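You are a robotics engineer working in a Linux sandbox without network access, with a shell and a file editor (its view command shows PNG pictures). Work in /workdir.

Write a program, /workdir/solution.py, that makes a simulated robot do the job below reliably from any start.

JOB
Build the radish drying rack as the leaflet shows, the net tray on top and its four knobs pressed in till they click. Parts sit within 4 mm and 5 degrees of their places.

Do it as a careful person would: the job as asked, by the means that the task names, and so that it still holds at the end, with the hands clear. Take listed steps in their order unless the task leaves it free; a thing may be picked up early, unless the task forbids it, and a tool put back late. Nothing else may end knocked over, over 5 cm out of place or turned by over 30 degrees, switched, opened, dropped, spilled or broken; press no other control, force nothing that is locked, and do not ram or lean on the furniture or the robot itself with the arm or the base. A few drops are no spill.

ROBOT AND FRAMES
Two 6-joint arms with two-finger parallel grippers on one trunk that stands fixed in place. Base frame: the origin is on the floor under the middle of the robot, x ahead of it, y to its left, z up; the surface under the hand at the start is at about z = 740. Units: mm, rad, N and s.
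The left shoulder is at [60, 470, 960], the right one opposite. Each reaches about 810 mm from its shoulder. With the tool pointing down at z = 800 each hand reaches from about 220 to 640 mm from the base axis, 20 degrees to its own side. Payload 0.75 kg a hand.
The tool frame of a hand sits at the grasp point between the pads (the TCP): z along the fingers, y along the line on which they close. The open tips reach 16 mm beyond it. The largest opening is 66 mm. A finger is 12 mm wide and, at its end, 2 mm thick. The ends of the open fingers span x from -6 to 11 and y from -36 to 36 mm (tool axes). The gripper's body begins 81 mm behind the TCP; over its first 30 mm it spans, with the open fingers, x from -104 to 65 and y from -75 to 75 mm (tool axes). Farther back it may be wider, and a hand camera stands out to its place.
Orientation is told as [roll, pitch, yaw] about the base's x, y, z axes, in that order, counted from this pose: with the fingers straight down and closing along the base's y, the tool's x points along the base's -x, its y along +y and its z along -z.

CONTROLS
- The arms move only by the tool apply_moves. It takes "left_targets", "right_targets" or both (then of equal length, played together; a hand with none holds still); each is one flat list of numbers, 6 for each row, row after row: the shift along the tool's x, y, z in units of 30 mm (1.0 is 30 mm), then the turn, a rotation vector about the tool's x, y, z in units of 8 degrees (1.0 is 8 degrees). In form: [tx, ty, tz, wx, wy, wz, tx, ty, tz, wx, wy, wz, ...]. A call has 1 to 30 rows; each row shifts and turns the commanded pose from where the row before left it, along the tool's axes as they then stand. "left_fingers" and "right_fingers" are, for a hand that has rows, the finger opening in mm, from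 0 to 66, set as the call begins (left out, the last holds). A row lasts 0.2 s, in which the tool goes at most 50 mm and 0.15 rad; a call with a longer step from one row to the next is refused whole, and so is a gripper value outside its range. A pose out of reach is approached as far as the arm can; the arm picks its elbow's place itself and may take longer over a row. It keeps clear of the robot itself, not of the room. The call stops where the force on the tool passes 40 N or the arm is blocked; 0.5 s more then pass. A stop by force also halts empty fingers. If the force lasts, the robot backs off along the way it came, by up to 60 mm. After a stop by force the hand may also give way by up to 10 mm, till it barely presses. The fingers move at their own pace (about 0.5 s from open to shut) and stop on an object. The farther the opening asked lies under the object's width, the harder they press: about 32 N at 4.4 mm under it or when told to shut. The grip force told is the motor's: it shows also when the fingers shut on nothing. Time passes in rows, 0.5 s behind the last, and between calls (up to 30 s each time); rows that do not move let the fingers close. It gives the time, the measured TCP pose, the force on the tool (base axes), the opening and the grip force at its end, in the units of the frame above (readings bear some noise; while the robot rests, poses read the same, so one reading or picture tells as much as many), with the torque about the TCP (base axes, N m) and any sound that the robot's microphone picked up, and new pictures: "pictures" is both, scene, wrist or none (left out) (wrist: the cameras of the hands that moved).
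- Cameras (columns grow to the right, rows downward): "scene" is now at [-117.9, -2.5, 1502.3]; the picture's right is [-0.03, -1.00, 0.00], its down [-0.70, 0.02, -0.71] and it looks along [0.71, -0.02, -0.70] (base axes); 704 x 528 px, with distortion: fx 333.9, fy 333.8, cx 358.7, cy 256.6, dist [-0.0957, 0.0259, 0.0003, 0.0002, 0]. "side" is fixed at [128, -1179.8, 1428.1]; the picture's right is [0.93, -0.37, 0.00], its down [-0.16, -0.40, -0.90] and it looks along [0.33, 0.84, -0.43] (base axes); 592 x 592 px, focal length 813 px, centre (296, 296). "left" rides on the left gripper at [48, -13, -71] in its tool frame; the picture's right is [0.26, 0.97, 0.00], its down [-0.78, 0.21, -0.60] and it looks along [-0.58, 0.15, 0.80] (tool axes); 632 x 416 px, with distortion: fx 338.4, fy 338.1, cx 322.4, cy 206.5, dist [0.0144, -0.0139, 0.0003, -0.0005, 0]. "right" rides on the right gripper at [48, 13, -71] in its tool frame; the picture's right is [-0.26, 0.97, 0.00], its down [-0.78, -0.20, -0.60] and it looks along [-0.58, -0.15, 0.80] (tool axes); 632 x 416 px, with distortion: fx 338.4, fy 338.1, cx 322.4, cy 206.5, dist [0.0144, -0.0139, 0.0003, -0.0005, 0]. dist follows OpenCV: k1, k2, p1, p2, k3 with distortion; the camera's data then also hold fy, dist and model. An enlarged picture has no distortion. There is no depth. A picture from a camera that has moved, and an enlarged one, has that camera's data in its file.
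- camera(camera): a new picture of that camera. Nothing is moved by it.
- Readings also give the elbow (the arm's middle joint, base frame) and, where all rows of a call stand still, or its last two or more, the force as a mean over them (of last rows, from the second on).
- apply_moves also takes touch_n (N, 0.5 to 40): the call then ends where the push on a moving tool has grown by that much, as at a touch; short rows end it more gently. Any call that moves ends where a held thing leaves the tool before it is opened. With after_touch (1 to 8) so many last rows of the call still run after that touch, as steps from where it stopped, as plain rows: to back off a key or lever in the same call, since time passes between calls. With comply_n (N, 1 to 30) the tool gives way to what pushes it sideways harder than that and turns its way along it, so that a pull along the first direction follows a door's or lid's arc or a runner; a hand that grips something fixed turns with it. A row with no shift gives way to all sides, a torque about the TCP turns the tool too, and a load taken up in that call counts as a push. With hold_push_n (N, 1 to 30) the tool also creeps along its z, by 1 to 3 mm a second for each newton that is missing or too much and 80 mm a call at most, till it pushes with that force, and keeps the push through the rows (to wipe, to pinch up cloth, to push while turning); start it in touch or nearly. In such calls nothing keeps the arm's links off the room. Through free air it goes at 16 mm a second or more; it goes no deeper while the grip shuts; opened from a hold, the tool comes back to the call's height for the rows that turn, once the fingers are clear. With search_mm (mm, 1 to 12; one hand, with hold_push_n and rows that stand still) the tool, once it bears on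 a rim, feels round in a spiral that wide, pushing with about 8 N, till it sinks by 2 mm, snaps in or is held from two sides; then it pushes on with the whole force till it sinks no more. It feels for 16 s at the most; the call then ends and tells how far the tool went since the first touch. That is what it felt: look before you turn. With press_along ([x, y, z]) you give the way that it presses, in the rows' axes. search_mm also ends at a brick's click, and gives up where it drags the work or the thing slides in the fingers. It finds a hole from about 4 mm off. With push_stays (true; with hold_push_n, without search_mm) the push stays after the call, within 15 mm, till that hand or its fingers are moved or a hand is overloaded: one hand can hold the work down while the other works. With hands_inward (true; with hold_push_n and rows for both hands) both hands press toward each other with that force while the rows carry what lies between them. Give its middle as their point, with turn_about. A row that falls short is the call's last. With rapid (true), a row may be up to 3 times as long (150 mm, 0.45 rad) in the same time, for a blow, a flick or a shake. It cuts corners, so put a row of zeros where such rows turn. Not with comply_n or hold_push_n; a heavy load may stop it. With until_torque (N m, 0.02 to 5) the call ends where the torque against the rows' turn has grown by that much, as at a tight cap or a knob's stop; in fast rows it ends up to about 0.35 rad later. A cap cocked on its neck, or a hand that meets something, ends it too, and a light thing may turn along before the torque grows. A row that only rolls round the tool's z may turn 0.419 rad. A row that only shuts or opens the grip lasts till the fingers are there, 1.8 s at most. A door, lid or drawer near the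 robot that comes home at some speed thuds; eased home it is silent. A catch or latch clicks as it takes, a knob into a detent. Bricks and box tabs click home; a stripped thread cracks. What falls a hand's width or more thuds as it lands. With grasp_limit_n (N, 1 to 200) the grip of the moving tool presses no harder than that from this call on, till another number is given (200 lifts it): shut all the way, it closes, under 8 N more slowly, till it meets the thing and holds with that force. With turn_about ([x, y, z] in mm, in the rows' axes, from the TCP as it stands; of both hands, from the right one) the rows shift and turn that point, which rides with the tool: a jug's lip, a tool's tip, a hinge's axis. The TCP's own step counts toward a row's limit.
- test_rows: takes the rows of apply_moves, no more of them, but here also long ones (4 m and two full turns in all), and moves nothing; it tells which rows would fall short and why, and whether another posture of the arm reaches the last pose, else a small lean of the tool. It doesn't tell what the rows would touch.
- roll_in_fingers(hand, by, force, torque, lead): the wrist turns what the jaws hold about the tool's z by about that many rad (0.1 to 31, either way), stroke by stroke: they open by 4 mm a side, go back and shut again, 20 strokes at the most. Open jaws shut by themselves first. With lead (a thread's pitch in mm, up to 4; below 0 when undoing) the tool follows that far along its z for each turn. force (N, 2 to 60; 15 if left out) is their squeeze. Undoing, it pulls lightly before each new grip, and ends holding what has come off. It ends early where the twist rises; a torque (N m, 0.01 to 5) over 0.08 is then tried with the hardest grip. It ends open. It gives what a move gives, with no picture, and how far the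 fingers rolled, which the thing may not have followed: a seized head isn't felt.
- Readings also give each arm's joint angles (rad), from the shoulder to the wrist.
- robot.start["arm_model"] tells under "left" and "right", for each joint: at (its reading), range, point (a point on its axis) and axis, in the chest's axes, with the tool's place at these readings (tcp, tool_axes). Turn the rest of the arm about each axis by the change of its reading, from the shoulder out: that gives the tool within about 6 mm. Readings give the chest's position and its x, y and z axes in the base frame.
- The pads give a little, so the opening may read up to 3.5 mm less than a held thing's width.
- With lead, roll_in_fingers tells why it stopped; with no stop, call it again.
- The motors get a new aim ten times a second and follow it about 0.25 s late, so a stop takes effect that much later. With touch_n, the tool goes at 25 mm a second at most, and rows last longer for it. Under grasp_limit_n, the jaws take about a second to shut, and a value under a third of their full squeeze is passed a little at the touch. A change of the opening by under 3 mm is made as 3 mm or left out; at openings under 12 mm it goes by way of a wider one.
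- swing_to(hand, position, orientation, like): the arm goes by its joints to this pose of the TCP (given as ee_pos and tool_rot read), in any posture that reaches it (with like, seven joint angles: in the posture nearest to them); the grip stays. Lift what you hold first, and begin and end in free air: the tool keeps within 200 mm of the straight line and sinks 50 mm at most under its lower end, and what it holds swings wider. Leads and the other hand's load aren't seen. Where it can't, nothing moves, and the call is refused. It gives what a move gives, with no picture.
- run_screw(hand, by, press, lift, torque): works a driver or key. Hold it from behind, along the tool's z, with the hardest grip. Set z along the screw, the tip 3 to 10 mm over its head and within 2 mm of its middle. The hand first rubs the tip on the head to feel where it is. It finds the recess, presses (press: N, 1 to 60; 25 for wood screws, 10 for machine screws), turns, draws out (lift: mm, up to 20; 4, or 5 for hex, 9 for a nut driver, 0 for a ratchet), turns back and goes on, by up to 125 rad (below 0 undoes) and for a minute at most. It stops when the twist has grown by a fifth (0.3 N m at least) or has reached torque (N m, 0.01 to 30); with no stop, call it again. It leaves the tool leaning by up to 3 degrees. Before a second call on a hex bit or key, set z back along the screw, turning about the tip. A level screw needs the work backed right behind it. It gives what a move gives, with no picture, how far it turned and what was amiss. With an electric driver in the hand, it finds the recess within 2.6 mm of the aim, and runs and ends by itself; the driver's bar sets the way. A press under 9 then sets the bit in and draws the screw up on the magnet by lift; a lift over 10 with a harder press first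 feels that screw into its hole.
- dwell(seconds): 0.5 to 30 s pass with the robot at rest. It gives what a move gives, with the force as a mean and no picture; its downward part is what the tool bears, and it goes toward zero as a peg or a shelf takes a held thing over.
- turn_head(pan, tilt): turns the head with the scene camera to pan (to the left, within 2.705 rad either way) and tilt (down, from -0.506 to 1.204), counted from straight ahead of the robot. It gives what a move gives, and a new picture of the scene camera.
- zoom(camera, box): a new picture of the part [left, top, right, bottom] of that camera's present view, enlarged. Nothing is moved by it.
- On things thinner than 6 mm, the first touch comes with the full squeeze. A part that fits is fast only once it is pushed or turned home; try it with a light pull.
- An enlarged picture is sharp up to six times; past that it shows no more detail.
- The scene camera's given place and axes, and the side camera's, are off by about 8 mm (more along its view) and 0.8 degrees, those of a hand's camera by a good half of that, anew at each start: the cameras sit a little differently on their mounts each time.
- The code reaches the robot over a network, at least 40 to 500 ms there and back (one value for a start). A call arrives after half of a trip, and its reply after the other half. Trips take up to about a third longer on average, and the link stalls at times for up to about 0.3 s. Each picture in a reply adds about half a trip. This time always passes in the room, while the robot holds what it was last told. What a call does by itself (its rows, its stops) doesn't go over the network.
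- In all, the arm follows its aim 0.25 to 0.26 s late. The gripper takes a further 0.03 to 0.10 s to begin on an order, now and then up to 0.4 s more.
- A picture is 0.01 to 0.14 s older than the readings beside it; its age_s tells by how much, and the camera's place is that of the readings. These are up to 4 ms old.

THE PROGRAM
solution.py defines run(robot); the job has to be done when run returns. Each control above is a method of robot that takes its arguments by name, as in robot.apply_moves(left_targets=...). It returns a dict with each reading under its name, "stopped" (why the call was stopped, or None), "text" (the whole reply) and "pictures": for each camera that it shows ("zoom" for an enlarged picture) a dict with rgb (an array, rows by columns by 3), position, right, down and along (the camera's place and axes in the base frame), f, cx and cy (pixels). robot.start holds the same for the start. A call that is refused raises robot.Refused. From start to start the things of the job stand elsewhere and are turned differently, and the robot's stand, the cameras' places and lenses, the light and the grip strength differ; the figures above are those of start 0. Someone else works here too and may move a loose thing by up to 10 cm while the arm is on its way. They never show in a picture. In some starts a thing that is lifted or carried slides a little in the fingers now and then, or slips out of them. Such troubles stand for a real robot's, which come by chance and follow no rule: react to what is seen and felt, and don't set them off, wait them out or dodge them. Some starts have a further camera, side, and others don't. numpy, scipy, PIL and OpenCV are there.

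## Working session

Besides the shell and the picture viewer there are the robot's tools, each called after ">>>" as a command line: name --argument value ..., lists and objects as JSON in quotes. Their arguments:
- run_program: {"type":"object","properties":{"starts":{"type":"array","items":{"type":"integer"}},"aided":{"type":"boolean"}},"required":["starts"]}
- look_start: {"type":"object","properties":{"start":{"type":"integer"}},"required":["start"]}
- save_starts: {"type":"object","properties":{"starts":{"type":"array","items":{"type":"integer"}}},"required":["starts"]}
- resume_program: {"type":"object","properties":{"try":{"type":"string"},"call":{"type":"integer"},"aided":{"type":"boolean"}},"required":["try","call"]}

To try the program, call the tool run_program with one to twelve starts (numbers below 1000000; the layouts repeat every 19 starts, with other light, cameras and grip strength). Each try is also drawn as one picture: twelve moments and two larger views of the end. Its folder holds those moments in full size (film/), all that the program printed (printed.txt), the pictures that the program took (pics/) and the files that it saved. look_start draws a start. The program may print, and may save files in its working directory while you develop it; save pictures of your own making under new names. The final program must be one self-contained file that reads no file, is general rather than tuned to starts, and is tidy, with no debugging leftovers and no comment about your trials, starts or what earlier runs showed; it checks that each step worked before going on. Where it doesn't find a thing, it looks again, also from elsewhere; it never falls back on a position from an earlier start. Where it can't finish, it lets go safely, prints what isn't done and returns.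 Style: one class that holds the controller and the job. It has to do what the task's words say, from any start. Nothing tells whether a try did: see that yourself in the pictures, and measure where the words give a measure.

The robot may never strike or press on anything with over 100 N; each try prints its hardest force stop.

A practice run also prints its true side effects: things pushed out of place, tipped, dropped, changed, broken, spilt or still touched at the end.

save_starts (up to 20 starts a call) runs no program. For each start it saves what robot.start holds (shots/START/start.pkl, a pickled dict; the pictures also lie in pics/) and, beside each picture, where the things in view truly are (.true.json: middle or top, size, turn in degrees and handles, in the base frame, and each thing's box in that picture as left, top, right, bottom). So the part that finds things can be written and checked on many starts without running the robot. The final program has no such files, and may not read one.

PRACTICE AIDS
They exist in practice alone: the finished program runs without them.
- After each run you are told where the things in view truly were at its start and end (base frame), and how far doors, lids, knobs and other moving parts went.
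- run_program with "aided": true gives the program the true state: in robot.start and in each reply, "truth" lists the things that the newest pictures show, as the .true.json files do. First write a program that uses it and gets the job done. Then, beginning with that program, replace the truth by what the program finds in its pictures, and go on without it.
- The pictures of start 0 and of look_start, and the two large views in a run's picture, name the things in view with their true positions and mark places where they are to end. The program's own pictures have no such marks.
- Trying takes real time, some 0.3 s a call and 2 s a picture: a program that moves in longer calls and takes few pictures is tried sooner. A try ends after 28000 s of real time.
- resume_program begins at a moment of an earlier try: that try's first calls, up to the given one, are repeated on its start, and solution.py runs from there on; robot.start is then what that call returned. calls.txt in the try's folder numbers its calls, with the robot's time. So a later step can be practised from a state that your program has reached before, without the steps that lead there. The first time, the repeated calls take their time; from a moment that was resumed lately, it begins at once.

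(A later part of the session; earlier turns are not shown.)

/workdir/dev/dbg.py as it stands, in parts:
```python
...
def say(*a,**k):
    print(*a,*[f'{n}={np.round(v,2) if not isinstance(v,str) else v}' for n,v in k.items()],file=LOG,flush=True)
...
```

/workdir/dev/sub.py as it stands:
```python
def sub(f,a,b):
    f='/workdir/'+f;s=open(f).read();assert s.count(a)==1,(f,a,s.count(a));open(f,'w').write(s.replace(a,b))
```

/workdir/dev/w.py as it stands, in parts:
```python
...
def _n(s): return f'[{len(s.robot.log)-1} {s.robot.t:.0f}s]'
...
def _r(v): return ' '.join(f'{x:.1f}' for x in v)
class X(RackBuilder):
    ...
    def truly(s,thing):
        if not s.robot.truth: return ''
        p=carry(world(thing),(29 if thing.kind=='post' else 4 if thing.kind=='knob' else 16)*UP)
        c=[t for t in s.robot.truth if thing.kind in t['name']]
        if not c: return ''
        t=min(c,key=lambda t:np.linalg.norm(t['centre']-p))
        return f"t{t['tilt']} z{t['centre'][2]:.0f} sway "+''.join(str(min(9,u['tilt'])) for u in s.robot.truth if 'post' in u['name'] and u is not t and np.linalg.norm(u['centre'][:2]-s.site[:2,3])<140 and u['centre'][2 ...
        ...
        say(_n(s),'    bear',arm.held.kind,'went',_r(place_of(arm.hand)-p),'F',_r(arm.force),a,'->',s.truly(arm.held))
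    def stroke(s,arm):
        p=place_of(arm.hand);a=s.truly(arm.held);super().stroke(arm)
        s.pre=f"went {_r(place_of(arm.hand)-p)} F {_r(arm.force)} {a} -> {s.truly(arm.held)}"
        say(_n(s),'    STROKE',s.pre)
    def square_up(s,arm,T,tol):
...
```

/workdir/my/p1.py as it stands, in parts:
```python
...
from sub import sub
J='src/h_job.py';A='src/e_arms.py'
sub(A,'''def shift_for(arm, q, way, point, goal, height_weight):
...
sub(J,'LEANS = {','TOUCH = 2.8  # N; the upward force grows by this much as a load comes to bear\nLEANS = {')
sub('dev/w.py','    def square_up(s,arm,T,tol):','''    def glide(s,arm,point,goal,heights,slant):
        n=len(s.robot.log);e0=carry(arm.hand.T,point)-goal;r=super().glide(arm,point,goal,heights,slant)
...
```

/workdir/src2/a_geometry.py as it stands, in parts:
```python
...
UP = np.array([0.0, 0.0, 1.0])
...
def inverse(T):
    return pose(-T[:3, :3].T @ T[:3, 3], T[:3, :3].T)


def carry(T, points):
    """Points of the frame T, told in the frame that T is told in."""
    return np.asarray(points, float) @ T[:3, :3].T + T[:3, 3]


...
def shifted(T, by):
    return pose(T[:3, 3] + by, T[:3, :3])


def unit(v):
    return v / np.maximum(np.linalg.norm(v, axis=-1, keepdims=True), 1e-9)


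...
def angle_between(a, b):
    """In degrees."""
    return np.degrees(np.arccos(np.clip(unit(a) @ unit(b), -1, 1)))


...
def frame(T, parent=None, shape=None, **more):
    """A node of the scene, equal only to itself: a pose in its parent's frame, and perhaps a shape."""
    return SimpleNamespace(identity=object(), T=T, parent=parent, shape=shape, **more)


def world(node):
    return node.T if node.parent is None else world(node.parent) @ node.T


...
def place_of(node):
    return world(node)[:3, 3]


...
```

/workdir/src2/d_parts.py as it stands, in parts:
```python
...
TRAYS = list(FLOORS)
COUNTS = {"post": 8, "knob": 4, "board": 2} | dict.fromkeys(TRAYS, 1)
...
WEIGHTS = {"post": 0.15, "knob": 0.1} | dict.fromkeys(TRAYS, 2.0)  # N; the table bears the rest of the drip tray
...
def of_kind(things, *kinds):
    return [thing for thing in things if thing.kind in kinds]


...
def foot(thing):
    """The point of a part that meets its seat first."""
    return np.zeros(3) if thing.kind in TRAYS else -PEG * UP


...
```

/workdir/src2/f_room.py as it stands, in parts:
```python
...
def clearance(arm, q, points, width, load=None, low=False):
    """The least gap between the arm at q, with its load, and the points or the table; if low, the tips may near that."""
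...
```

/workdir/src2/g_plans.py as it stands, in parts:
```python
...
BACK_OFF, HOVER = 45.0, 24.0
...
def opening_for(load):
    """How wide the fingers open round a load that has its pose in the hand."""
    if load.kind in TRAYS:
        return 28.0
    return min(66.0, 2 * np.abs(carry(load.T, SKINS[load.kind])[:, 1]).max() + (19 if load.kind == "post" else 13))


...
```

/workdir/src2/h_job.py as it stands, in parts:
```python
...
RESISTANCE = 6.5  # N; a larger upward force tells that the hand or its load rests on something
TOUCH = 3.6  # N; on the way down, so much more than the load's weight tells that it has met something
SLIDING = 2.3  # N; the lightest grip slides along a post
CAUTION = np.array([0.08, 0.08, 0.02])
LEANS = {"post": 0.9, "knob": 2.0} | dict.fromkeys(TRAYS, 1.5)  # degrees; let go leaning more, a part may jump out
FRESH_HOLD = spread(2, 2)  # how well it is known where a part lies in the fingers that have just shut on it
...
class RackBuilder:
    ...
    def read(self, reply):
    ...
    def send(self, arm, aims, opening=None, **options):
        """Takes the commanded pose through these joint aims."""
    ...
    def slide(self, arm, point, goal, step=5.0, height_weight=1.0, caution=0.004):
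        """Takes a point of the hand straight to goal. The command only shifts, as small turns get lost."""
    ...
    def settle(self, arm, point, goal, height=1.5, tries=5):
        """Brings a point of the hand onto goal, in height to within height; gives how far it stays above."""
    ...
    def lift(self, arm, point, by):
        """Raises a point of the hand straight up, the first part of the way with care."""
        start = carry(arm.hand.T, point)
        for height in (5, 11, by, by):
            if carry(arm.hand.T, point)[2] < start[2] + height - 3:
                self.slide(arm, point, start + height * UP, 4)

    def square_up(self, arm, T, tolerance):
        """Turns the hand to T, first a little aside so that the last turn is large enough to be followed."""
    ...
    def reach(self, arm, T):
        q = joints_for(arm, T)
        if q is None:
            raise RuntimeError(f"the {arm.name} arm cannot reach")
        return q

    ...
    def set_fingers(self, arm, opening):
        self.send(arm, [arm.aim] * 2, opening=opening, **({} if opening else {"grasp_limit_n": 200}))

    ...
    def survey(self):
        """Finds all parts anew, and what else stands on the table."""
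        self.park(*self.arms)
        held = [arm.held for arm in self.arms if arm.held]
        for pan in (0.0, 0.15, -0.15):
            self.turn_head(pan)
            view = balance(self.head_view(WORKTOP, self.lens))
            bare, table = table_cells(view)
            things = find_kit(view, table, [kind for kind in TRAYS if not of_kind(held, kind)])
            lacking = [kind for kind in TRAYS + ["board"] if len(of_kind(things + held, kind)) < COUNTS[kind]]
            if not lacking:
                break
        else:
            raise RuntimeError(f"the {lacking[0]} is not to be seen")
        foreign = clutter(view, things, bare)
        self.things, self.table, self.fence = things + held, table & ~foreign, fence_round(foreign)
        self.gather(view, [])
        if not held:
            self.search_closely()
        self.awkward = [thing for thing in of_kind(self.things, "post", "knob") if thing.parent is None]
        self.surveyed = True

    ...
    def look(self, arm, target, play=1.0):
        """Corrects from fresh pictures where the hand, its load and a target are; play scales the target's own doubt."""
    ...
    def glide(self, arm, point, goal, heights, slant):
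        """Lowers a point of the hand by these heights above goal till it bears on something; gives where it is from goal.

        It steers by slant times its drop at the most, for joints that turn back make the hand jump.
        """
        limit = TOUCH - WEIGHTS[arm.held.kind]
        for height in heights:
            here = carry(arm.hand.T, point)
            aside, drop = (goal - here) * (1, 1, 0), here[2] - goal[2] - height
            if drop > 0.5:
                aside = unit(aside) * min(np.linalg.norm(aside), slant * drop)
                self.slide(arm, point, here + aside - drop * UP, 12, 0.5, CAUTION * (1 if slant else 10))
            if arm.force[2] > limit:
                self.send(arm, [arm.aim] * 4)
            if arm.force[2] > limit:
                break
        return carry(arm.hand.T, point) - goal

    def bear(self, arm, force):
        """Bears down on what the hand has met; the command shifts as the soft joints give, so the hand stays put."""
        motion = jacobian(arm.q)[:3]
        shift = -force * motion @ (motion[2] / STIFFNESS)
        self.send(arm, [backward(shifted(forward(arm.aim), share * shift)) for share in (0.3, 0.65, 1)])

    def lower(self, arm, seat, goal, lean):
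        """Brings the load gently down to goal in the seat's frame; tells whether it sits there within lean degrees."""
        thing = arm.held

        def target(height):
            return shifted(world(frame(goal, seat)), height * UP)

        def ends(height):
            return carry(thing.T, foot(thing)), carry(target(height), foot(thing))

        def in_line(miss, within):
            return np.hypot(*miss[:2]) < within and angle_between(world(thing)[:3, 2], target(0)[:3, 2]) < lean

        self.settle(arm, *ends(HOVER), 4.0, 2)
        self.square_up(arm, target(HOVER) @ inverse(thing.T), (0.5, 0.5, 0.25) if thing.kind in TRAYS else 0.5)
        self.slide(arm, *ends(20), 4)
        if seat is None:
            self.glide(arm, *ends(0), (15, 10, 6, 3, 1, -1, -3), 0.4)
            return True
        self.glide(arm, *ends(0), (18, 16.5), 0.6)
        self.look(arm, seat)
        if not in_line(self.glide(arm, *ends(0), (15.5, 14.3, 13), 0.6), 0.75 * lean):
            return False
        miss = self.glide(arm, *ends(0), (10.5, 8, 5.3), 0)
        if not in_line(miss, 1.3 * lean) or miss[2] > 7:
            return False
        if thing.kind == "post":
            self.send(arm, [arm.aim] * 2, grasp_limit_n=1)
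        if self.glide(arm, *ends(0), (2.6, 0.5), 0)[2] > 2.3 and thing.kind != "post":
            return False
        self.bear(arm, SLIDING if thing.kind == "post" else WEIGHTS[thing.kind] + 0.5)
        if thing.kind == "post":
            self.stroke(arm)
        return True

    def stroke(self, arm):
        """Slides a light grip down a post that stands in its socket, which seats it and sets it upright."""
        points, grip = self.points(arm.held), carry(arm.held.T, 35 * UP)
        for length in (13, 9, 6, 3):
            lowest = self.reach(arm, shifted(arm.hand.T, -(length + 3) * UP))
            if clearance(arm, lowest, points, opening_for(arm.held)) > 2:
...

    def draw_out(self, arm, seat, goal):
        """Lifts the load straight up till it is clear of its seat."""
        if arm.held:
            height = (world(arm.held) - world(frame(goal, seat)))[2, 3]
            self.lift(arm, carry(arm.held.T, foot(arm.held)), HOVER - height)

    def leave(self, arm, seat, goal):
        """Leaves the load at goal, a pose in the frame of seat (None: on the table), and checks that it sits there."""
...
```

```bash
cd /workdir && cat > my/g2.py <<'EOF'
import sys,glob,re
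import numpy as np
for D in sorted(glob.glob(f'/workdir/runs/{sys.argv[1]}*')):
    kind=None;G=[]
    for l in open(D+'/dbg.txt'):
        m=re.search(r'MOVE (post|knob|\w+ tray).*-> \S+ \S+ (\S+) (\w+) cost',l)
        if m: kind=m.group(1).split()[-1];z=float(m.group(2));h=m.group(3)
        if ' square ' in l: G=[]
        if ' glide ' in l: v=l.split();G.append('%5s %5s %5s F%5s'%(*v[v.index('to')+1:v.index('to')+4],v[-1]))
        if ' lower ' in l and kind==sys.argv[2] and len(G)>int(sys.argv[3]):
            v=l.split();print(D[-2:],v[0],h[0],'%.0f'%z,' | '.join(G[1:]),v[3],'tilt %.1f'%np.hypot(float(v[7]),float(v[8])))
EOF
python my/g2.py 063 knob 2
```

```text
88 [753 l 954  -0.6  -0.2  12.2 F  0.5 |   0.8  -0.4   7.3 F  2.5 False tilt 0.1
88 [770 l 954  -0.4  -0.4  14.2 F  0.9 |  -2.1   1.2   9.3 F  1.2 False tilt 0.4
88 [785 l 954  -0.5   0.6  12.6 F  0.5 |  -0.2  -0.8   7.5 F  1.0 False tilt 0.2
88 [802 l 954   0.6   0.8  11.7 F -1.0 |   0.2   1.2   7.4 F  1.4 False tilt 0.4
88 [823 l 954  -0.1  -0.1  11.2 F  1.8 |   0.6  -0.3   7.0 F  2.1 |   1.4  -0.8  -1.1 F  2.7 True tilt 0.5
88 [871 l 955   0.1   0.5  11.6 F  0.3 |   1.0   0.5   8.2 F  1.9 False tilt 0.6
88 [885 l 955  -0.4   0.7  13.4 F  0.4 |   1.0  -0.2   8.5 F  3.4 False tilt 0.4
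88 [906 l 955   0.3   0.5  12.5 F  0.7 |  -0.5   0.4   5.2 F  1.3 |  -0.4  -0.0   1.1 F  1.9 True tilt 0.1
88 [951 r 955  -0.1   0.4  11.2 F  0.3 |   0.3   0.7   7.5 F  2.1 False tilt 0.4
88 [968 r 955  -0.1  -0.4  12.1 F  1.0 |  -0.9  -0.4   7.4 F  1.2 False tilt 0.1
88 [986 r 955   0.0  -0.8  12.0 F  0.8 |   0.7  -0.3   7.0 F  2.0 |   0.6  -0.4  -0.1 F  1.1 True tilt 0.3
88 [1028 l 955   0.1   0.4  10.7 F  0.1 |   1.0  -0.8   8.4 F  2.1 False tilt 0.5
88 [1049 l 955   0.9   0.3  13.5 F  0.3 |  -0.3  -0.0   5.4 F  1.6 |   0.2  -0.4   0.6 F  1.1 True tilt 0.5
90 [1055 l 954  -0.4   0.2  12.6 F  0.4 |  -0.0   0.3   5.8 F  1.0 |   0.0   0.2   0.7 F  1.7 True tilt 0.4
90 [1104 l 955  -0.1  -0.1  12.9 F  0.9 |   0.6  -0.6   6.9 F  0.2 |   0.7   0.3   0.8 F  2.8 True tilt 0.7
90 [1153 r 954   0.3   0.1  12.0 F  1.2 |   1.0   0.4   8.1 F  2.5 False tilt 0.4
90 [1165 r 954   0.5   0.2  14.2 F  0.9 |   0.8   0.7   8.0 F  1.6 False tilt 1.8
90 [1177 r 954  -0.9   0.1  13.2 F  1.5 |   0.1   0.4   7.3 F  1.9 False tilt 1.3
90 [1193 r 954  -0.4  -0.5  12.3 F  0.0 |   0.2  -0.5   4.9 F  0.3 |   0.2  -0.1   0.9 F  1.3 True tilt 0.9
90 [1239 r 955  -0.6   0.2  13.3 F  1.2 |   0.9   0.6   8.5 F  4.3 False tilt 0.7
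90 [1253 r 955   0.1   0.3  13.1 F  0.8 |   0.4  -0.0   7.3 F  2.7 False tilt 1.3
90 [1268 r 955   0.0   0.3  13.4 F  1.9 |   0.4   0.5   7.8 F  3.8 False tilt 0.2
90 [1285 r 955   0.8  -0.3  12.8 F  0.5 |   0.9  -0.3   7.5 F  3.8 False tilt 0.5
90 [1300 r 955  -0.4  -0.2  14.7 F -2.1 |   0.2  -0.1   7.0 F  4.2 False tilt 1.2
90 [1318 r 955   1.0   1.1  13.6 F  0.9 |   1.4   1.6   9.2 F  3.5 False tilt 0.3
90 [1346 r 954   0.5  -0.2  12.4 F  0.4 |   1.3   0.1   8.1 F  3.9 False tilt 0.3
90 [1366 r 954  -0.2   0.0  13.4 F  1.1 |   0.3  -0.4   5.4 F  1.6 |   0.4  -0.3   1.0 F  1.6 True tilt 0.1
92 [800 l 954  -0.3  -0.3  12.9 F  1.3 |   0.0  -0.3   7.2 F  2.6 False tilt 0.6
92 [818 l 954  -0.4  -0.5  12.1 F  0.6 |   0.7   0.0   7.0 F  2.9 False tilt 0.4
92 [848 l 954  -0.6   0.1  13.3 F  0.1 |  -0.4   0.3   6.0 F  1.6 |  -0.0   0.4   0.4 F  1.1 True tilt 0.4
92 [897 l 955   1.3   0.5  11.0 F  1.0 |   1.1   0.1   7.3 F  3.0 False tilt 0.3
92 [916 l 955   0.2   0.1  12.6 F  1.3 |   0.2  -0.1   6.7 F  0.5 |  -0.1  -0.0   0.7 F  0.6 True tilt 0.3
92 [963 r 954   0.2  -0.5  12.9 F  1.3 |   0.3  -0.2   4.3 F  1.0 |   0.3  -0.4  -0.1 F  1.3 True tilt 0.6
92 [1015 l 954  -1.0   0.9  12.5 F  0.8 |  -0.3  -0.2   5.7 F  0.4 |   0.5  -1.1  -0.5 F  0.7 True tilt 0.7
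93 [962 l 954  -0.0   0.3  12.4 F  1.5 |  -0.1   0.2   5.3 F  1.9 |   0.2   0.3   0.7 F  0.3 True tilt 0.7
93 [1005 l 954   0.5   0.1  13.4 F  1.8 |   0.0  -0.5   7.0 F  3.1 False tilt 0.2
93 [1021 l 954  -0.4   0.1  13.4 F  0.9 |  -0.3  -0.4   7.1 F  2.5 False tilt 0.5
93 [1037 l 954  -0.4  -0.1  13.4 F  1.2 |  -0.4  -0.2   6.9 F  3.3 |  -0.3  -0.3   0.8 F  0.8 True tilt 0.2
93 [1082 r 955   0.8   0.6  14.1 F  0.5 |   0.6   1.0   8.0 F  4.3 False tilt 0.3
93 [1100 r 955   0.3   1.0  13.8 F  1.0 |  -0.0  -0.4   3.9 F  0.6 |   0.1  -0.6  -0.3 F  1.4 True tilt 0.2
93 [1146 l 955   0.7  -0.0  12.6 F  0.2 |   0.9  -1.1   8.1 F  3.5 False tilt 1.1
93 [1161 l 955  -0.7  -0.0  12.3 F  1.0 |  -0.3  -1.5   8.2 F  2.3 False tilt 0.4
93 [1176 l 955   0.1   0.3  13.2 F  0.6 |   1.3  -1.9   8.6 F  2.5 False tilt 1.4
93 [1193 l 955  -0.2   1.1   9.5 F  0.7 |  -0.2   0.9   7.7 F  0.9 False tilt 0.6
93 [1210 l 955  -0.1   0.8  11.2 F  0.0 |   0.4   0.0   7.7 F  1.9 False tilt 0.5
93 [1227 l 955  -0.2  -0.9  15.7 F  0.4 |   0.3  -2.4   9.2 F  2.7 False tilt 0.5
93 [1252 l 954  -0.4   0.1   8.8 F  1.8 |   0.4  -0.3   7.8 F  1.3 False tilt 0.5
93 [1266 l 954  -0.1   0.7  11.7 F  0.6 |   0.4  -0.1   8.0 F  2.5 False tilt 0.5
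93 [1281 l 954   0.1   0.3  13.3 F -0.7 |   0.3   1.0   7.8 F  1.6 False tilt 0.3
93 [1298 l 954  -0.6   0.7  16.2 F -0.6 |  -1.7   2.7   9.6 F  1.4 False tilt 0.2
93 [1314 l 954  -0.3   0.3  12.9 F  0.8 |   0.4  -0.2   8.1 F  3.2 False tilt 0.3
93 [1326 l 954   0.4   1.1  13.2 F  0.5 |   0.5   0.4   7.9 F  1.3 False tilt 0.2
93 [1351 l 954  -1.0  -0.2  13.2 F -1.1 |  -0.8   0.8   7.5 F  1.2 False tilt 0.0
93 [1370 l 954  -0.4  -0.0  13.5 F  0.7 |  -0.9   0.7   3.3 F  1.3 |  -1.0   0.3   0.3 F  0.7 True tilt 0.3
```

```bash
cd /workdir && python my/g2.py 063 post 2 | grep False; python my/g2.py 063 tray 1
```

```text
88 [171 l 772   0.8  -0.2  14.8 F  0.8 |   2.3  -1.2  10.9 F  3.5 False tilt 0.1
88 [249 l 772   0.0   0.7  12.8 F  1.0 |   0.1   0.2   7.4 F  4.2 False tilt 0.3
88 [330 l 772   0.6  -0.2  13.1 F  0.5 |   0.6  -0.9   9.6 F  5.8 False tilt 0.1
88 [381 r 772  -0.1  -0.3  14.0 F -0.6 |   1.0   0.4  10.2 F  6.7 False tilt 0.1
88 [508 l 862  -0.4   0.4  14.2 F  0.8 |  -0.3   0.3   7.1 F  0.7 False tilt 0.5
88 [654 r 862  -0.0  -0.0  13.0 F  0.8 |  -0.7   0.1   5.1 F  1.7 False tilt 0.9
89 [296 l 772  -0.4   0.7  14.5 F  0.0 |   0.7  -0.3   9.9 F 10.5 False tilt 0.7
89 [357 l 772   0.2   0.6  14.1 F  0.4 |   2.6  -1.9   9.4 F  5.2 False tilt 0.2
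89 [403 l 772  -0.5   0.5  11.6 F  0.2 |   1.8  -1.7   9.6 F  6.6 False tilt 0.1
89 [473 l 772  -0.3   0.8  12.1 F  0.8 |  -1.3   1.0   5.5 F  1.1 False tilt 0.2
89 [525 l 772   0.1  -0.6  15.1 F  0.9 |   1.6  -1.2   9.3 F  4.4 False tilt 0.1
89 [572 l 772  -0.3   0.2  12.2 F  1.2 |   0.7  -0.8   7.1 F  0.8 False tilt 0.3
89 [749 r 862   0.1  -0.2  13.6 F  0.9 |   1.0   0.8   6.7 F  1.3 False tilt 0.8
89 [780 r 862   0.5   0.4  14.4 F  0.9 |   0.7   1.0   8.5 F  0.4 False tilt 0.5
89 [806 r 862  -0.7  -0.5  13.5 F -0.5 |   1.2   2.1  10.5 F  3.2 False tilt 0.7
89 [942 r 862  -0.2   0.1  12.6 F  0.4 |   1.7   1.5   8.4 F  1.2 False tilt 0.8
90 [270 l 772   0.4  -0.7  13.5 F  1.4 |   0.5  -0.5   9.0 F  3.7 False tilt 0.3
90 [341 r 772   0.2  -0.2  12.9 F  0.8 |   1.5   1.4   9.1 F  5.9 False tilt 0.3
90 [358 r 772   0.2   0.3  13.1 F  1.1 |   4.1   3.4  10.8 F  7.0 False tilt 0.4
90 [398 r 772   0.4   0.5  14.0 F -0.4 |  -0.8  -0.5   6.7 F  0.3 False tilt 1.5
90 [698 l 862  -0.1   0.5  12.7 F  0.7 |  -0.2   0.2   6.0 F  1.3 False tilt 1.6
90 [713 l 862   0.0  -0.0  13.2 F  0.6 |   0.1   0.2   7.0 F  0.8 False tilt 0.5
90 [883 r 862  -0.2  -0.3  12.5 F  0.9 |   1.9   2.6   5.3 F  0.3 False tilt 0.3
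90 [913 r 862  -0.0   0.2  13.4 F  1.7 |  -0.8  -0.3   6.2 F  1.2 False tilt 1.6
91 [207 l 772  -0.4  -0.5  15.6 F  0.8 |   3.4  -2.9  10.1 F  5.0 False tilt 0.5
91 [236 l 772  -0.2   0.1  13.1 F  0.5 |  -1.4   1.2   2.9 F  1.2 False tilt 0.1
91 [249 l 772  -0.7   0.4  13.3 F  0.0 |   1.4  -1.3  10.0 F  5.0 False tilt 0.3
91 [297 l 772   0.0   0.4  13.2 F  0.3 |   3.0  -1.7   9.9 F  6.8 False tilt 0.4
91 [327 l 772   0.2   0.2  14.1 F  0.4 |   1.9  -0.8   9.2 F  6.8 False tilt 1.0
91 [400 l 772   0.4   0.3  13.4 F  0.1 |   3.0  -2.0   8.9 F  6.2 False tilt 0.6
91 [419 l 772   0.7  -0.3  12.4 F  0.8 |   4.0  -2.8   9.8 F  5.3 False tilt 0.4
91 [437 l 772  -0.8  -0.3  14.0 F  1.7 |   1.3  -1.7   8.7 F  6.7 False tilt 0.9
91 [667 l 772  -0.6  -0.1  14.0 F  0.0 |   1.9  -1.0   9.0 F  3.0 False tilt 0.6
91 [715 l 772   0.5  -0.3  13.2 F  1.1 |   1.8  -2.4   5.7 F  0.4 False tilt 0.4
91 [773 l 772   0.3  -0.6  15.1 F -0.3 |   2.0  -4.1  10.1 F  7.2 False tilt 0.3
91 [834 l 772  -0.1  -0.2  12.6 F  0.3 |   0.6  -2.1   5.8 F  1.1 False tilt 0.3
91 [937 r 772  -0.3   0.4  13.9 F  0.7 |   2.1   1.6   9.7 F  6.8 False tilt 1.3
91 [1198 l 862   0.0   0.0  13.5 F  1.0 |   1.4  -0.7   6.5 F  1.6 False tilt 0.5
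92 [342 r 772  -0.5  -0.3  12.7 F -0.5 |  -0.6  -0.5   6.3 F -0.4 False tilt 1.0
92 [494 l 862  -0.2   0.1  12.9 F  1.5 |   1.3  -0.6   9.5 F  3.8 False tilt 1.2
92 [683 r 862  -0.0   0.7  14.6 F  0.9 |   0.7   1.5  10.2 F  4.7 False tilt 0.4
93 [408 r 772  -0.5  -0.2  13.4 F  0.1 |   0.0   0.4   9.3 F  4.2 False tilt 1.0
93 [636 l 862   0.0   0.8  12.6 F  0.9 |   0.9  -0.8   9.8 F  5.2 False tilt 0.7
93 [664 l 862  -0.5   0.7  12.5 F  0.4 |   0.1   0.2   4.8 F  0.8 False tilt 1.3
93 [852 r 862  -0.2   0.1  12.9 F  0.3 |   0.4   0.8   9.8 F  6.0 False tilt 0.7
88 [476 l 830   0.0   0.4  12.8 F -2.0 |  -0.0   0.4   5.9 F -0.6 |   0.5  -0.2   1.5 F -0.3 True tilt 0.9
88 [716 r 920  -0.3   0.4  13.5 F -0.2 |  -0.6  -0.4   5.0 F  0.5 |  -0.8   0.2   1.5 F -0.9 True tilt 0.3
89 [642 l 830  -0.7   0.1  13.0 F  0.0 |  -0.3   0.2   5.0 F -1.4 |  -0.8   0.5   0.9 F -0.9 True tilt 0.4
90 [652 l 830   0.1  -0.1  13.5 F -0.2 |   1.2   0.2   5.5 F  0.0 |   1.2  -0.2   1.3 F  0.4 True tilt 1.4
90 [1014 r 920   0.3   0.5  14.5 F -0.1 |  -0.4   0.1   5.7 F  0.2 |   0.0   0.7   1.7 F  1.1 True tilt 0.2
91 [1087 l 830  -0.4   1.0  13.5 F -0.4 |  -1.2   2.0   5.5 F -0.5 False tilt 0.2
91 [1107 l 830   0.2   0.6  13.3 F  0.0 |  -0.2   1.2   7.0 F -1.2 |   0.1   0.7   0.2 F  4.8 True tilt 1.0
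92 [450 l 830   0.6   0.2  13.7 F -0.2 |  -0.4   1.0   4.9 F -1.2 |   0.3   0.3   1.3 F -0.3 True tilt 0.4
92 [744 r 920   3.0   0.4  13.3 F -1.4 False tilt 2.1
92 [765 r 920   0.1  -1.1  12.0 F -0.7 |   0.4  -1.5   4.7 F -0.9 |   0.2  -1.1   0.7 F -1.4 True tilt 0.3
93 [465 l 830   1.0  -0.2  13.8 F  0.0 |  -0.2   0.2   7.0 F -0.6 False tilt 0.4
93 [483 l 830  -0.1   0.4  12.4 F -1.6 |   0.2   0.5   7.5 F -0.5 False tilt 1.8
93 [500 l 830   0.9  -1.0  14.6 F -1.3 False tilt 0.9
93 [521 l 830  -0.6   0.8  12.6 F -1.5 |  -0.3  -0.3   6.7 F -1.2 |  -0.0   0.1   1.0 F  1.6 True tilt 1.0
93 [923 r 920   0.0  -0.2  12.0 F -0.7 |   0.3   0.1   5.9 F -0.2 |   0.3  -0.2  -0.6 F  3.0 True tilt 0.3
```

```bash
cd /workdir && python - <<'EOF'
exec(open('dev/sub.py').read())
s=open('src/h_job.py').read()
a=s.index('    def lower(self, arm, seat, goal, lean):');b=s.index('    def draw_out(self')
new='''    def lower(self, arm, seat, goal, lean):
        """Brings the load gently down to goal in the seat's frame; tells whether it sits there within lean degrees."""
        thing = arm.held

        def target(height):
            return shifted(world(frame(goal, seat)), height * UP)

        def glide(heights, slant):
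            inward = LEAD * unit((arm.shoulder - place_of(arm.hand)) * (1, 1, 0))
            return self.glide(arm, carry(thing.T, foot(thing)), carry(target(0), foot(thing)) + inward, heights, slant)

        def in_line(miss, within):
            return np.hypot(*miss[:2]) < within and angle_between(world(thing)[:3, 2], target(0)[:3, 2]) < lean

        self.settle(arm, carry(thing.T, foot(thing)), carry(target(HOVER), foot(thing)), 4.0, 2)
        self.square_up(arm, target(HOVER) @ inverse(thing.T), (0.5, 0.5, 0.25) if thing.kind in TRAYS else 0.5)
        if seat is None:
            glide((20, 15, 10, 6, 3, 1, -1, -3), 0.4)
            return True
        if thing.kind == "post":
            self.send(arm, [arm.aim] * 2, grasp_limit_n=1)
        glide((20, 18, 16.5), 0.8)
        self.look(arm, seat)
        if not in_line(glide((15.5, 14.3, 13), 0.6), lean):
            return False
        miss = glide((11, 9, 7, 5), 0.25)
        if thing.kind == "post":
            return self.stroke(arm, target(0))
        if miss[2] > 9 or glide((2.6, 0.5, 0.5), 0.1)[2] > 2.3:
            return False
        self.bear(arm, WEIGHTS[thing.kind] + 0.5)
        return True

    def stroke(self, arm, T):
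        """Slides a light grip down a post, which seats it and sets it upright at T; tells whether it was in its socket."""
        post, points = arm.held, self.points(arm.held)
        self.look(arm, None)
        if place_of(post)[2] > T[2, 3] + 7.5:
            return False
        level = inverse(post.T)[2, 3] * UP
        grip, goal = carry(post.T, level), carry(T, level)
        self.glide(arm, grip, goal, (2.6, 0.5), 0.25)
        self.bear(arm, SLIDING)
        for depth in (5, 9, 13):
            lowest = self.reach(arm, shifted(arm.hand.T, goal - carry(arm.hand.T, grip) - (depth + 3) * UP))
            if depth > 5 and clearance(arm, lowest, points, opening_for(post)) < 2:
                break
            self.slide(arm, grip, goal - depth * UP, 1.5, 0.5, 3 * CAUTION)
        return True

'''
open('src/h_job.py','w').write(s[:a]+new+s[b:])
sub('src/h_job.py','LEANS = {"post": 0.9, "knob": 2.0}','LEAD = 0.4  # a hand that meets resistance strays outward, so it aims this much short\nLEANS = {"post": 1.3, "knob": 2.0}')
sub('src/h_job.py','''        limit = TOUCH - WEIGHTS[arm.held.kind]
''','''        limit = RESISTANCE if arm.held.kind == "knob" and heights[0] < 12 else TOUCH - WEIGHTS[arm.held.kind]
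''')
sub('src/h_job.py','CAUTION * (1 if slant else 10))','CAUTION * (1 if slant > 0.3 else 3))')
sub('src/h_job.py','''            self.lift(arm, carry(arm.held.T, foot(arm.held)), HOVER - height)
''','''            self.lift(arm, carry(arm.held.T, foot(arm.held)), HOVER - height)
            self.set_fingers(arm, 0)
''')
sub('dev/w.py','''    def stroke(s,arm):
        p=place_of(arm.hand);a=s.truly(arm.held);super().stroke(arm)
        s.pre=f"went {_r(place_of(arm.hand)-p)} F {_r(arm.force)} {a} -> {s.truly(arm.held)}"
        say(_n(s),'    STROKE',s.pre)''','''    def stroke(s,arm,T):
        p=place_of(arm.hand);r=super().stroke(arm,T);lv=inverse(arm.held.T)[2,3]*UP
        s.pre=f"{r} went {_r(place_of(arm.hand)-p)} off {_r(carry(world(arm.held),lv)-carry(T,lv))} F {_r(arm.force)} -> {s.truly(arm.held)}"
        say(_n(s),'    STROKE',s.pre);return r''')
sub('src/h_job.py','''            lacking = [kind for kind in TRAYS + ["board"] if len(of_kind(things + held, kind)) < COUNTS[kind]]
''','''            wanted = TRAYS + ["board"] * (self.step < 4)
            lacking = [kind for kind in wanted if len(of_kind(things + held, kind)) < COUNTS[kind]]
''')
EOF
python build.py dbg w; cat src/dd_search.py
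```

```text
2120 lines
# ---------------------------------------------------------------- finding the parts

CELL = 4.0
PLAN = np.stack(np.meshgrid(np.arange(170, 960, CELL), np.arange(-800, 801, CELL), indexing="ij"), -1)
MIDDLE = (np.abs(PLAN[..., 0] - 520) < 240) & (np.abs(PLAN[..., 1]) < 520)
LOOKS = np.array([(0, 0, 0), (-0.1, 0.35, 0.5), (-0.25, 0.46, 0.42), (-0.3, 0.42, 0.28), (-0.6, 0.5, 0.45),
                  (0.05, 0.17, 0.12), (-0.15, -0.41, 0.46), (-0.25, 1.0, 0.16), (-0.55, 0.17, 0.12)], np.float32)
LOOK_SPREAD = np.array([0.25, 0.11, 0.1], np.float32)
WOOD = [BAMBOO, BROWN, BOARD, HOLE]


def plan_pixels(view, height):
    """Where the cells of the plan, at a height above the table, lie in a view."""
    return project(view, np.dstack([PLAN, np.full(PLAN.shape[:2], TABLE_Z + height)]))


def balance(view):
    """Adds to a view its tints, told against the table's."""
    looks, pixels = tint(cv2.GaussianBlur(view.rgb, (0, 0), 0.8)), plan_pixels(view, 0)
    middle = sample(looks, pixels)[MIDDLE & inside(view, pixels)]
    bluer = middle[:, 1:].sum(1) <= np.percentile(middle[:, 1:].sum(1), 50)
    view.looks = looks - np.median(middle[bluer], axis=0)
    return view


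def materials_at(view, pixels):
    """For each of an array of pixels, the share in which it looks like each material."""
    gaps = (((sample(view.looks, pixels)[:, :, None] - LOOKS) / LOOK_SPREAD) ** 2).sum(-1)
    shares = np.exp((gaps.min(-1, keepdims=True) - gaps) / 2)
    return shares / shares.sum(-1, keepdims=True) * inside(view, pixels)[..., None]


def table_cells(view):
    """The cells of the plan that show the bare table, and all that lie on the table."""
    bare = materials_at(view, plan_pixels(view, 0))[..., TABLE] > 0.5
    _, patches = cv2.connectedComponents(grown(~grown(~bare, 10), 10).astype(np.uint8))
    top = np.isin(patches, patches[MIDDLE]) & (patches > 0)
    rim = cv2.convexHull(np.argwhere(top)[:, ::-1].astype(np.int32))
    return bare, cv2.fillConvexPoly(np.zeros(top.shape, np.uint8), rim, 1) > 0


def grown(mask, by, cell=CELL):
    return cv2.distanceTransform((~mask).astype(np.uint8), cv2.DIST_L2, 3) <= by / cell


def covered(view, things, height):
    """The cells of the plan that these things cover in the view."""
    rays = sight_rays(view, plan_pixels(view, height).reshape(-1, 2))
    return (cast(things, place_of(view.camera), rays)[3] >= 0).reshape(PLAN.shape[:2])


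def clutter(view, things, bare):
    """The cells of the plan that show something large besides the table and these things."""
    return grown(~grown(bare | covered(view, things, 0), 28), 28)


def material_plan(view, things, height):
    """The materials' shares at a height above the table, apart from these things."""
    return materials_at(view, plan_pixels(view, height)) * ~covered(view, things, height)[..., None]


def best_outline(layers, table):
    """The pose on the table that best fits a pattern of rectangular bands, each (plan, outer, inner half sizes)."""
    cells = np.stack(np.meshgrid(*[CELL * np.arange(-46, 47)] * 2, indexing="ij"), -1)
    best = (-np.inf, None)
    for angle in np.radians(np.arange(-90, 90, 5)):
        local, score = np.abs(cells @ about_z(angle)[:2, :2]), 10.0 * table
        for plan, outer, inner in layers:
            band = (np.all(local < outer, -1) & ~np.all(local < inner, -1)).astype(np.float32)
            score += cv2.filter2D(plan.astype(np.float32), -1, band / band.sum(), borderType=cv2.BORDER_CONSTANT)
        place = PLAN.reshape(-1, 2)[score.argmax()]
        best = max(best, (score.max(), pose((*place, TABLE_Z), about_z(angle))), key=lambda b: b[0])
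    return best[1]


def seek_tray(view, things, table, kind, height):
    """The likeliest pose on the table above which this tray stands at a height."""
    plan = material_plan(view, things, height + 22)
    wood = plan[..., [BAMBOO, BROWN]].sum(-1)
    floor = plan[..., {METAL: [METAL, DARK], BAMBOO: WOOD, NET: [NET]}[FLOORS[kind]]].sum(-1)
    return best_outline([(wood, (115, 73), (105, 63)), (floor, (92, 50), 0), (-0.4 * wood, (148, 106), (138, 96))], table)


def seek_board(view, things, table):
    plan = material_plan(view, things, 16)
    wood = plan[..., WOOD].sum(-1) - 0.5 * plan[..., BAMBOO]
    return best_outline([(wood, (142, 19), 0), (0.5 * (plan[..., TABLE] - wood), (168, 46), (156, 34))], table)


def likeliest(view, things, guesses):
    """Of guesses, each a list of things, the one that makes the scene most like the view."""
    extent = project(view, skins(sum(guesses, [])))
    low, high = extent.min(0).clip(0, view.size), extent.max(0).clip(0, view.size) + 1
    step = max(1.5, np.sqrt(np.prod(high - low) / 6000))
    pixels = np.mgrid[low[0]:high[0]:step, low[1]:high[1]:step].reshape(2, -1).T
    eye, rays = place_of(view.camera), sight_rays(view, pixels)
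    seen = sample(view.looks, pixels[None])[0]
    depth, behind, _, _ = cast(things, eye, rays)
    misses = []
    for guess in guesses:
        reach, material, _, owner = cast(guess, eye, rays)
        material = np.where((owner >= 0) & (reach < depth + 3), material, behind)
        misses.append(np.minimum((((seen - LOOKS[material]) / LOOK_SPREAD) ** 2).sum(1), 16).sum())
    return guesses[int(np.argmin(misses))]


def borne_out(view, things, guess):
    """Draws a guess, whose first thing bears the others, onto the view; tells whether its edges are there."""
    groups, _ = fit([view], things + guess, [(guess[0], leeway(guess[0], 6, 3))], wanted=guess)
    share, count = agreement(groups)
    return share > 0.55 and count > 8


def sharpest(view, things, guesses):
    """Of guesses, each a list of things that are well placed, the one with which most edges are found."""
    scores = []
    for guess in guesses:
        groups = visible_edges(view, things + guess, things + guess, 3)
        for group in groups:
            find_edges(group, 2)
        share, count = agreement(groups, within=1.8)
        scores.append((share - 0.45) * count)
    return guesses[int(np.argmax(scores))]


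def occupants(view, things, holder, kind, seats, choose):
    """The posts or knobs that stand in a holder's seats; choose tells which of some guesses is best."""
    guesses = [part(kind, pose(seat), holder) for seat in seats]
    present = list(guesses)
    for guess in sorted(guesses, key=lambda g: -place_of(g)[0]) * 2:
        present = [other for other in present if other is not guess]
        present += choose(view, things + present, [[], [guess]])
    return present


def find_trays(view, table, kinds):
    """The trays of these kinds: stacked on their posts as far as the rack is built, or loose."""
    things = []
    for tier, kind in reversed(list(enumerate(TRAYS))):
        if kind not in kinds or of_kind(things, kind):
            continue
        guesses = [[part(kind, seek_tray(view, things, table, kind, 0))]]
        if tier:
            guesses.append(rack(seek_tray(view, things, table, kind, tier * TIER), tier + 1))
        guesses = [guess for guess in guesses if borne_out(view, things, guess)]
        if guesses:
            things += likeliest(view, things, guesses)
    return things


def find_board(view, things, table):
    """One more peg board with its posts, or nothing."""
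    T, guesses = seek_board(view, things, table), [[]]
    for shift in (0, -48, 48):
        board = part("board", T @ pose((shift, 0, 0)))
        guess = [board] + occupants(view, things + [board], board, "post", HOLES, likeliest)
        if borne_out(view, things, guess):
            guesses.append([board] + occupants(view, things + [board], board, "post", HOLES, likeliest))
    return likeliest(view, things, guesses) if guesses[1:] else []


def find_kit(view, table, kinds):
    """The trays of these kinds and the boards, with the posts and knobs that stand in them."""
    things = find_trays(view, table, kinds)
    for _ in range(COUNTS["board"]):
        things += find_board(view, things, table)
    for base in of_kind(things, TRAYS[0]):
        top = top_tray(things, base)
        things += occupants(view, things, top, fastener(top), CORNERS, sharpest)
    return things


def strange_patches(view, things, materials, least):
    """Rays to the patches of these materials, over least mm², that the things do not account for; largest first."""
    eye = place_of(view.camera)
    step = 3.0 * view.f / (1.3 * (eye[2] - TABLE_Z))
    pixels = np.mgrid[0:view.size[0]:step, 0:view.size[1]:step].T
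    expected = cast(things, eye, sight_rays(view, pixels.reshape(-1, 2)))[1].reshape(pixels.shape[:2])
    strange = materials_at(view, pixels)[..., materials].sum(-1) > 0.6
    strange &= ~grown(np.isin(expected, materials), 4.5, 3.0)
    _, _, stats, centres = cv2.connectedComponentsWithStats(strange.astype(np.uint8))
    areas = 9 * stats[:, cv2.CC_STAT_AREA]
    return sight_rays(view, step * centres[[k for k in np.argsort(-areas) if k and least < areas[k] < 25 * least]])


def find_stray(view, things, table, kind):
    """One more post or knob that lies on the table, a tray or a board, or nothing."""
    materials, middle, least = ([RED], 7.0, 90) if kind == "knob" else (WOOD, POST_BODY / 2, 250)
    eye, radius = place_of(view.camera), WIDTHS[kind] / 2
    levels = {0, 16} | {round(place_of(tray)[2] - TABLE_Z + FLOOR_TOP) for tray in of_kind(things, *TRAYS)}
    for ray in strange_patches(view, things, materials, least):
        guesses = [[]]
        for level in levels:
            place = eye + ray * (TABLE_Z + level + radius - eye[2]) / ray[2]
            below = cast(things, place, unit(np.array([(0.3, 0.2, -1), (-0.3, -0.2, -1), (0.2, -0.3, -1)])))[0].min()
            if np.abs(PLAN[table] - place[:2]).max(1).min() < CELL and below < 1.07 * radius + 5:
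                guesses += [[part(kind, laid(place, heading) @ pose((0, 0, -middle)))]
                            for heading in np.radians(np.arange(0, 360, 20))]
                if kind == "knob":
                    guesses.append([part(kind, pose(place + (KNOB_HEAD - radius) * UP, TOOL_DOWN))])
        found = likeliest(view, things, guesses) if guesses[1:] else []
        if found and borne_out(view, things, found):
            return found
    return []
```

>>> run_program --starts '[88,89,91,93]' --aided true

```text
start 88: the program ran to its end; ended at 919 s after 507 calls; force stops 0; side effects: none; picture: runs/068_start88/film.png
truly, at the start (base frame, mm): drip tray middle [554.0, 58.0, 756.0], turned 20.0 degrees; slatted tray middle [489.0, 468.0, 756.0], turned -138.0 degrees; net tray middle [510.0, -428.0, 756.0], turned 83.0 degrees; bamboo post middle [449.0, 216.0, 785.0], turned -91.0 degrees; bamboo post middle [488.0, -159.0, 785.0], turned -105.0 degrees; bamboo post middle [497.0, 215.0, 785.0], turned -91.0 degrees; bamboo post middle [534.0, -172.0, 785.0], turned -105.0 degrees; bamboo post middle [545.0, 214.0, 785.0], turned -91.0 degrees; bamboo post middle [580.0, -185.0, 785.0], turned -105.0 degrees; bamboo post middle [593.0, 214.0, 785.0], turned -91.0 degrees; bamboo post middle [627.0, -197.0, 785.0], turned -105.0 degrees; corner knob middle [651.0, 250.0, 752.0], turned -25.0 degrees; corner knob middle [347.0, -258.0, 752.0], turned -161.0 degrees; corner knob middle [310.0, -3.0, 752.0], turned -83.0 degrees; corner knob middle [359.0, -20.0, 752.0], turned -113.0 degrees; peg board middle [511.0, -166.0, 748.0], turned -105.0 degrees
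truly, at the end (base frame, mm): drip tray middle [483.0, 17.0, 756.0], turned 77.0 degrees; slatted tray middle [482.0, 17.0, 846.0], turned 77.0 degrees; net tray middle [510.0, -428.0, 756.0], turned 83.0 degrees; bamboo post middle [506.0, 165.0, 750.0], turned 66.0 degrees; bamboo post middle [523.0, -106.0, 801.0], turned -103.0 degrees; bamboo post middle [574.0, 108.0, 801.0], turned -109.0 degrees; bamboo post middle [391.0, -74.0, 801.0], turned -87.0 degrees; bamboo post middle [442.0, 140.0, 801.0], turned -104.0 degrees; bamboo post middle [442.0, 140.0, 891.0], turned -103.0 degrees; bamboo post middle [574.0, 108.0, 891.0], turned -88.0 degrees; bamboo post middle [523.0, -105.0, 891.0], turned -88.0 degrees; corner knob middle [651.0, 250.0, 752.0], turned -25.0 degrees; corner knob middle [347.0, -258.0, 752.0], turned -161.0 degrees; corner knob middle [310.0, -3.0, 752.0], turned -83.0 degrees; corner knob middle [307.0, 99.0, 752.0], turned -90.0 degrees
Not done: upper posts, net tray, knobs (a part cannot be brought to its place).
508 calls 919s cpu 165 | 134:the post is not where it was | 471:a part cannot be brought to its place | 478:a part cannot be brought to its place | 485:a part cannot be brought to its place | 492:a part cannot be brought to its place | 499:a part cannot be brought to its place | 506:a part cannot be brought to its place

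start 89: the program ran to its end; ended at 4300 s after 1781 calls; force stops 0; side effects: none; picture: runs/068_start89/film.png
truly, at the start (base frame, mm): drip tray middle [587.0, 186.0, 756.0], turned 72.0 degrees; slatted tray middle [509.0, 619.0, 756.0], turned 51.0 degrees; net tray middle [499.0, -182.0, 756.0], turned 110.0 degrees; bamboo post middle [407.0, 413.0, 785.0], turned -88.0 degrees; bamboo post middle [427.0, -1.0, 785.0], turned -90.0 degrees; bamboo post middle [455.0, 414.0, 785.0], turned -88.0 degrees; bamboo post middle [475.0, -1.0, 785.0], turned -90.0 degrees; bamboo post middle [503.0, 416.0, 785.0], turned -88.0 degrees; bamboo post middle [523.0, 0.0, 785.0], turned -90.0 degrees; bamboo post middle [551.0, 417.0, 785.0], turned -88.0 degrees; bamboo post middle [571.0, 0.0, 785.0], turned -90.0 degrees; corner knob middle [350.0, 77.0, 752.0], turned -30.0 degrees; corner knob middle [329.0, -95.0, 752.0], turned -7.0 degrees; corner knob middle [405.0, 137.0, 752.0], turned 145.0 degrees; corner knob middle [327.0, 282.0, 752.0], turned 155.0 degrees; peg board middle [451.0, -1.0, 748.0], turned -90.0 degrees
truly, at the end (base frame, mm): drip tray middle [451.0, 189.0, 756.0], turned 92.0 degrees; slatted tray middle [509.0, 619.0, 756.0], turned 51.0 degrees; net tray middle [499.0, -182.0, 756.0], turned 110.0 degrees; bamboo post middle [716.0, 247.0, 750.0], turned -178.0 degrees; bamboo post middle [550.0, 51.0, 749.0], turned -105.0 degrees; bamboo post middle [516.0, 300.0, 801.0], turned -103.0 degrees; bamboo post middle [290.0, 154.0, 749.0], turned -90.0 degrees; bamboo post middle [380.0, 297.0, 801.0], turned -104.0 degrees; bamboo post middle [560.0, 31.0, 767.0], turned -14.0 degrees; bamboo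 post middle [552.0, 416.0, 785.0], turned -89.0 degrees; bamboo post middle [572.0, -2.0, 785.0], turned -90.0 degrees; corner knob middle [332.0, -185.0, 752.0], turned 90.0 degrees; corner knob middle [329.0, -95.0, 752.0], turned -7.0 degrees; corner knob middle [452.0, -472.0, 752.0], turned -90.0 degrees; corner knob middle [333.0, 753.0, 752.0], turned -90.0 degrees; peg board middle [432.0, 413.0, 748.0], turned -89.0 degrees
Not done: lower posts, slatted tray, upper posts, net tray, knobs (it takes too many steps).
1782 calls 4300s cpu 482 | 140:the knob is not where it was | 276:the post is not where it was | 295:the drip tray is not where it was | 308:the post cannot be set down as it is held | 345:the post is not where it was | 352:the post is not where it was | 395:the post is not where it was | 482:the post slipped out of the left hand | 629:the post is not where it was | 669:the post is not where it was | 723:the post is not where it was | 765:the post is not where it was | 806:the post is not where it was | 856:the post is not where it was | 907:the post is not where it was | 961:the post is not where it was | 999:the post is not where it was | 1042:the post is not where it was | 1081:the post is not where it was | 1132:the post is not where it was | 1184:the post is not where it was | 1237:the post is not where it was | 1279:the post is not where it was | 1331:the post is not where it was | 1384:the post is not where it was | 1434:the post is not where it was | 1475:the post is not where it was | 1516:the post is not where it was | 1556:the post is not where it was | 1607:the post is not where it was | 1648:the post is not where it was | 1700:the post is not where it was | 1739:the post is not where it was | 1779:the post is not where it was

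start 91: the program ran to its end; ended at 857 s after 447 calls; force stops 0; side effects: none; picture: runs/068_start91/film.png
truly, at the start (base frame, mm): drip tray middle [558.0, -129.0, 756.0], turned -179.0 degrees; slatted tray middle [537.0, 290.0, 756.0], turned 34.0 degrees; net tray middle [525.0, -495.0, 756.0], turned 141.0 degrees; bamboo post middle [489.0, 88.0, 785.0], turned -85.0 degrees; bamboo post middle [404.0, -269.0, 785.0], turned -94.0 degrees; bamboo post middle [537.0, 93.0, 785.0], turned -85.0 degrees; bamboo post middle [452.0, -273.0, 785.0], turned -94.0 degrees; bamboo post middle [584.0, 97.0, 785.0], turned -85.0 degrees; bamboo post middle [500.0, -276.0, 785.0], turned -94.0 degrees; bamboo post middle [632.0, 101.0, 785.0], turned -85.0 degrees; bamboo post middle [548.0, -279.0, 785.0], turned -94.0 degrees; corner knob middle [363.0, -80.0, 752.0], turned -37.0 degrees; corner knob middle [397.0, -133.0, 752.0], turned -94.0 degrees; corner knob middle [331.0, 20.0, 752.0], turned -68.0 degrees; corner knob middle [307.0, -41.0, 752.0], turned 90.0 degrees; peg board middle [428.0, -271.0, 748.0], turned -94.0 degrees
truly, at the end (base frame, mm): drip tray middle [478.0, -83.0, 756.0], turned 105.0 degrees; slatted tray middle [478.0, -83.0, 846.0], turned 105.0 degrees; net tray middle [525.0, -495.0, 756.0], turned 141.0 degrees; bamboo post middle [515.0, 41.0, 801.0], turned -81.0 degrees; bamboo post middle [572.0, -171.0, 801.0], turned -26.0 degrees; bamboo post middle [383.0, 6.0, 801.0], turned -92.0 degrees; bamboo post middle [440.0, -207.0, 801.0], turned -77.0 degrees; bamboo post middle [584.0, 98.0, 785.0], turned -85.0 degrees; bamboo post middle [499.0, -276.0, 785.0], turned -93.0 degrees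; bamboo post middle [632.0, 103.0, 785.0], turned -85.0 degrees; bamboo post middle [547.0, -279.0, 785.0], turned -93.0 degrees; corner knob middle [302.0, -160.0, 752.0], turned 89.0 degrees; corner knob middle [372.0, -708.0, 752.0], turned -91.0 degrees; corner knob middle [305.0, 170.0, 752.0], turned 89.0 degrees; corner knob middle [307.0, -41.0, 752.0], turned 90.0 degrees
Not done: slatted tray, upper posts, net tray, knobs (the board is not to be seen).
448 calls 856s cpu 255 | 330:the board is not to be seen | 339:the board is not to be seen | 402:the board is not to be seen | 411:the board is not to be seen | 420:the board is not to be seen | 429:the board is not to be seen | 438:the board is not to be seen | 447:the board is not to be seen

start 93: the program ran to its end; ended at 1169 s after 719 calls; force stops 0; side effects: none; picture: runs/068_start93/film.png
truly, at the start (base frame, mm): drip tray middle [535.0, -41.0, 756.0], turned 81.0 degrees; slatted tray middle [505.0, 354.0, 756.0], turned 129.0 degrees; net tray middle [525.0, -495.0, 756.0], turned -41.0 degrees; bamboo post middle [468.0, 132.0, 785.0], turned -89.0 degrees; bamboo post middle [494.0, -230.0, 785.0], turned -89.0 degrees; bamboo post middle [516.0, 133.0, 785.0], turned -89.0 degrees; bamboo post middle [542.0, -230.0, 785.0], turned -89.0 degrees; bamboo post middle [564.0, 133.0, 785.0], turned -89.0 degrees; bamboo post middle [590.0, -229.0, 785.0], turned -89.0 degrees; bamboo post middle [612.0, 134.0, 785.0], turned -89.0 degrees; bamboo post middle [638.0, -228.0, 785.0], turned -89.0 degrees; corner knob middle [309.0, 127.0, 752.0], turned -77.0 degrees; corner knob middle [338.0, 31.0, 752.0], turned -176.0 degrees; corner knob middle [317.0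, -47.0, 752.0], turned 23.0 degrees; corner knob middle [347.0, -322.0, 752.0], turned 90.0 degrees; peg board middle [518.0, -230.0, 748.0], turned -89.0 degrees
truly, at the end (base frame, mm): drip tray middle [446.0, -51.0, 756.0], turned 88.0 degrees; slatted tray middle [446.0, -51.0, 846.0], turned 88.0 degrees; net tray middle [446.0, -51.0, 936.0], turned 88.0 degrees; bamboo post middle [517.0, 57.0, 801.0], turned -104.0 degrees; bamboo post middle [511.0, -163.0, 801.0], turned -94.0 degrees; bamboo post middle [381.0, 61.0, 801.0], turned -108.0 degrees; bamboo post middle [375.0, -159.0, 801.0], turned -69.0 degrees; bamboo post middle [517.0, 56.0, 891.0], turned -92.0 degrees; bamboo post middle [511.0, -163.0, 891.0], turned -106.0 degrees; bamboo post middle [381.0, 61.0, 891.0], turned -97.0 degrees; bamboo post middle [375.0, -159.0, 891.0], turned -75.0 degrees; corner knob middle [381.0, 61.0, 957.0], turned 88.0 degrees; corner knob middle [517.0, 57.0, 957.0], turned 53.0 degrees; corner knob middle [375.0, -159.0, 957.0], turned -59.0 degrees; corner knob middle [511.0, -163.0, 957.0], turned -93.0 degrees
The rack is built and its four knobs have clicked.
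720 calls 1168s cpu 146 | 471:the post is not where it was
```

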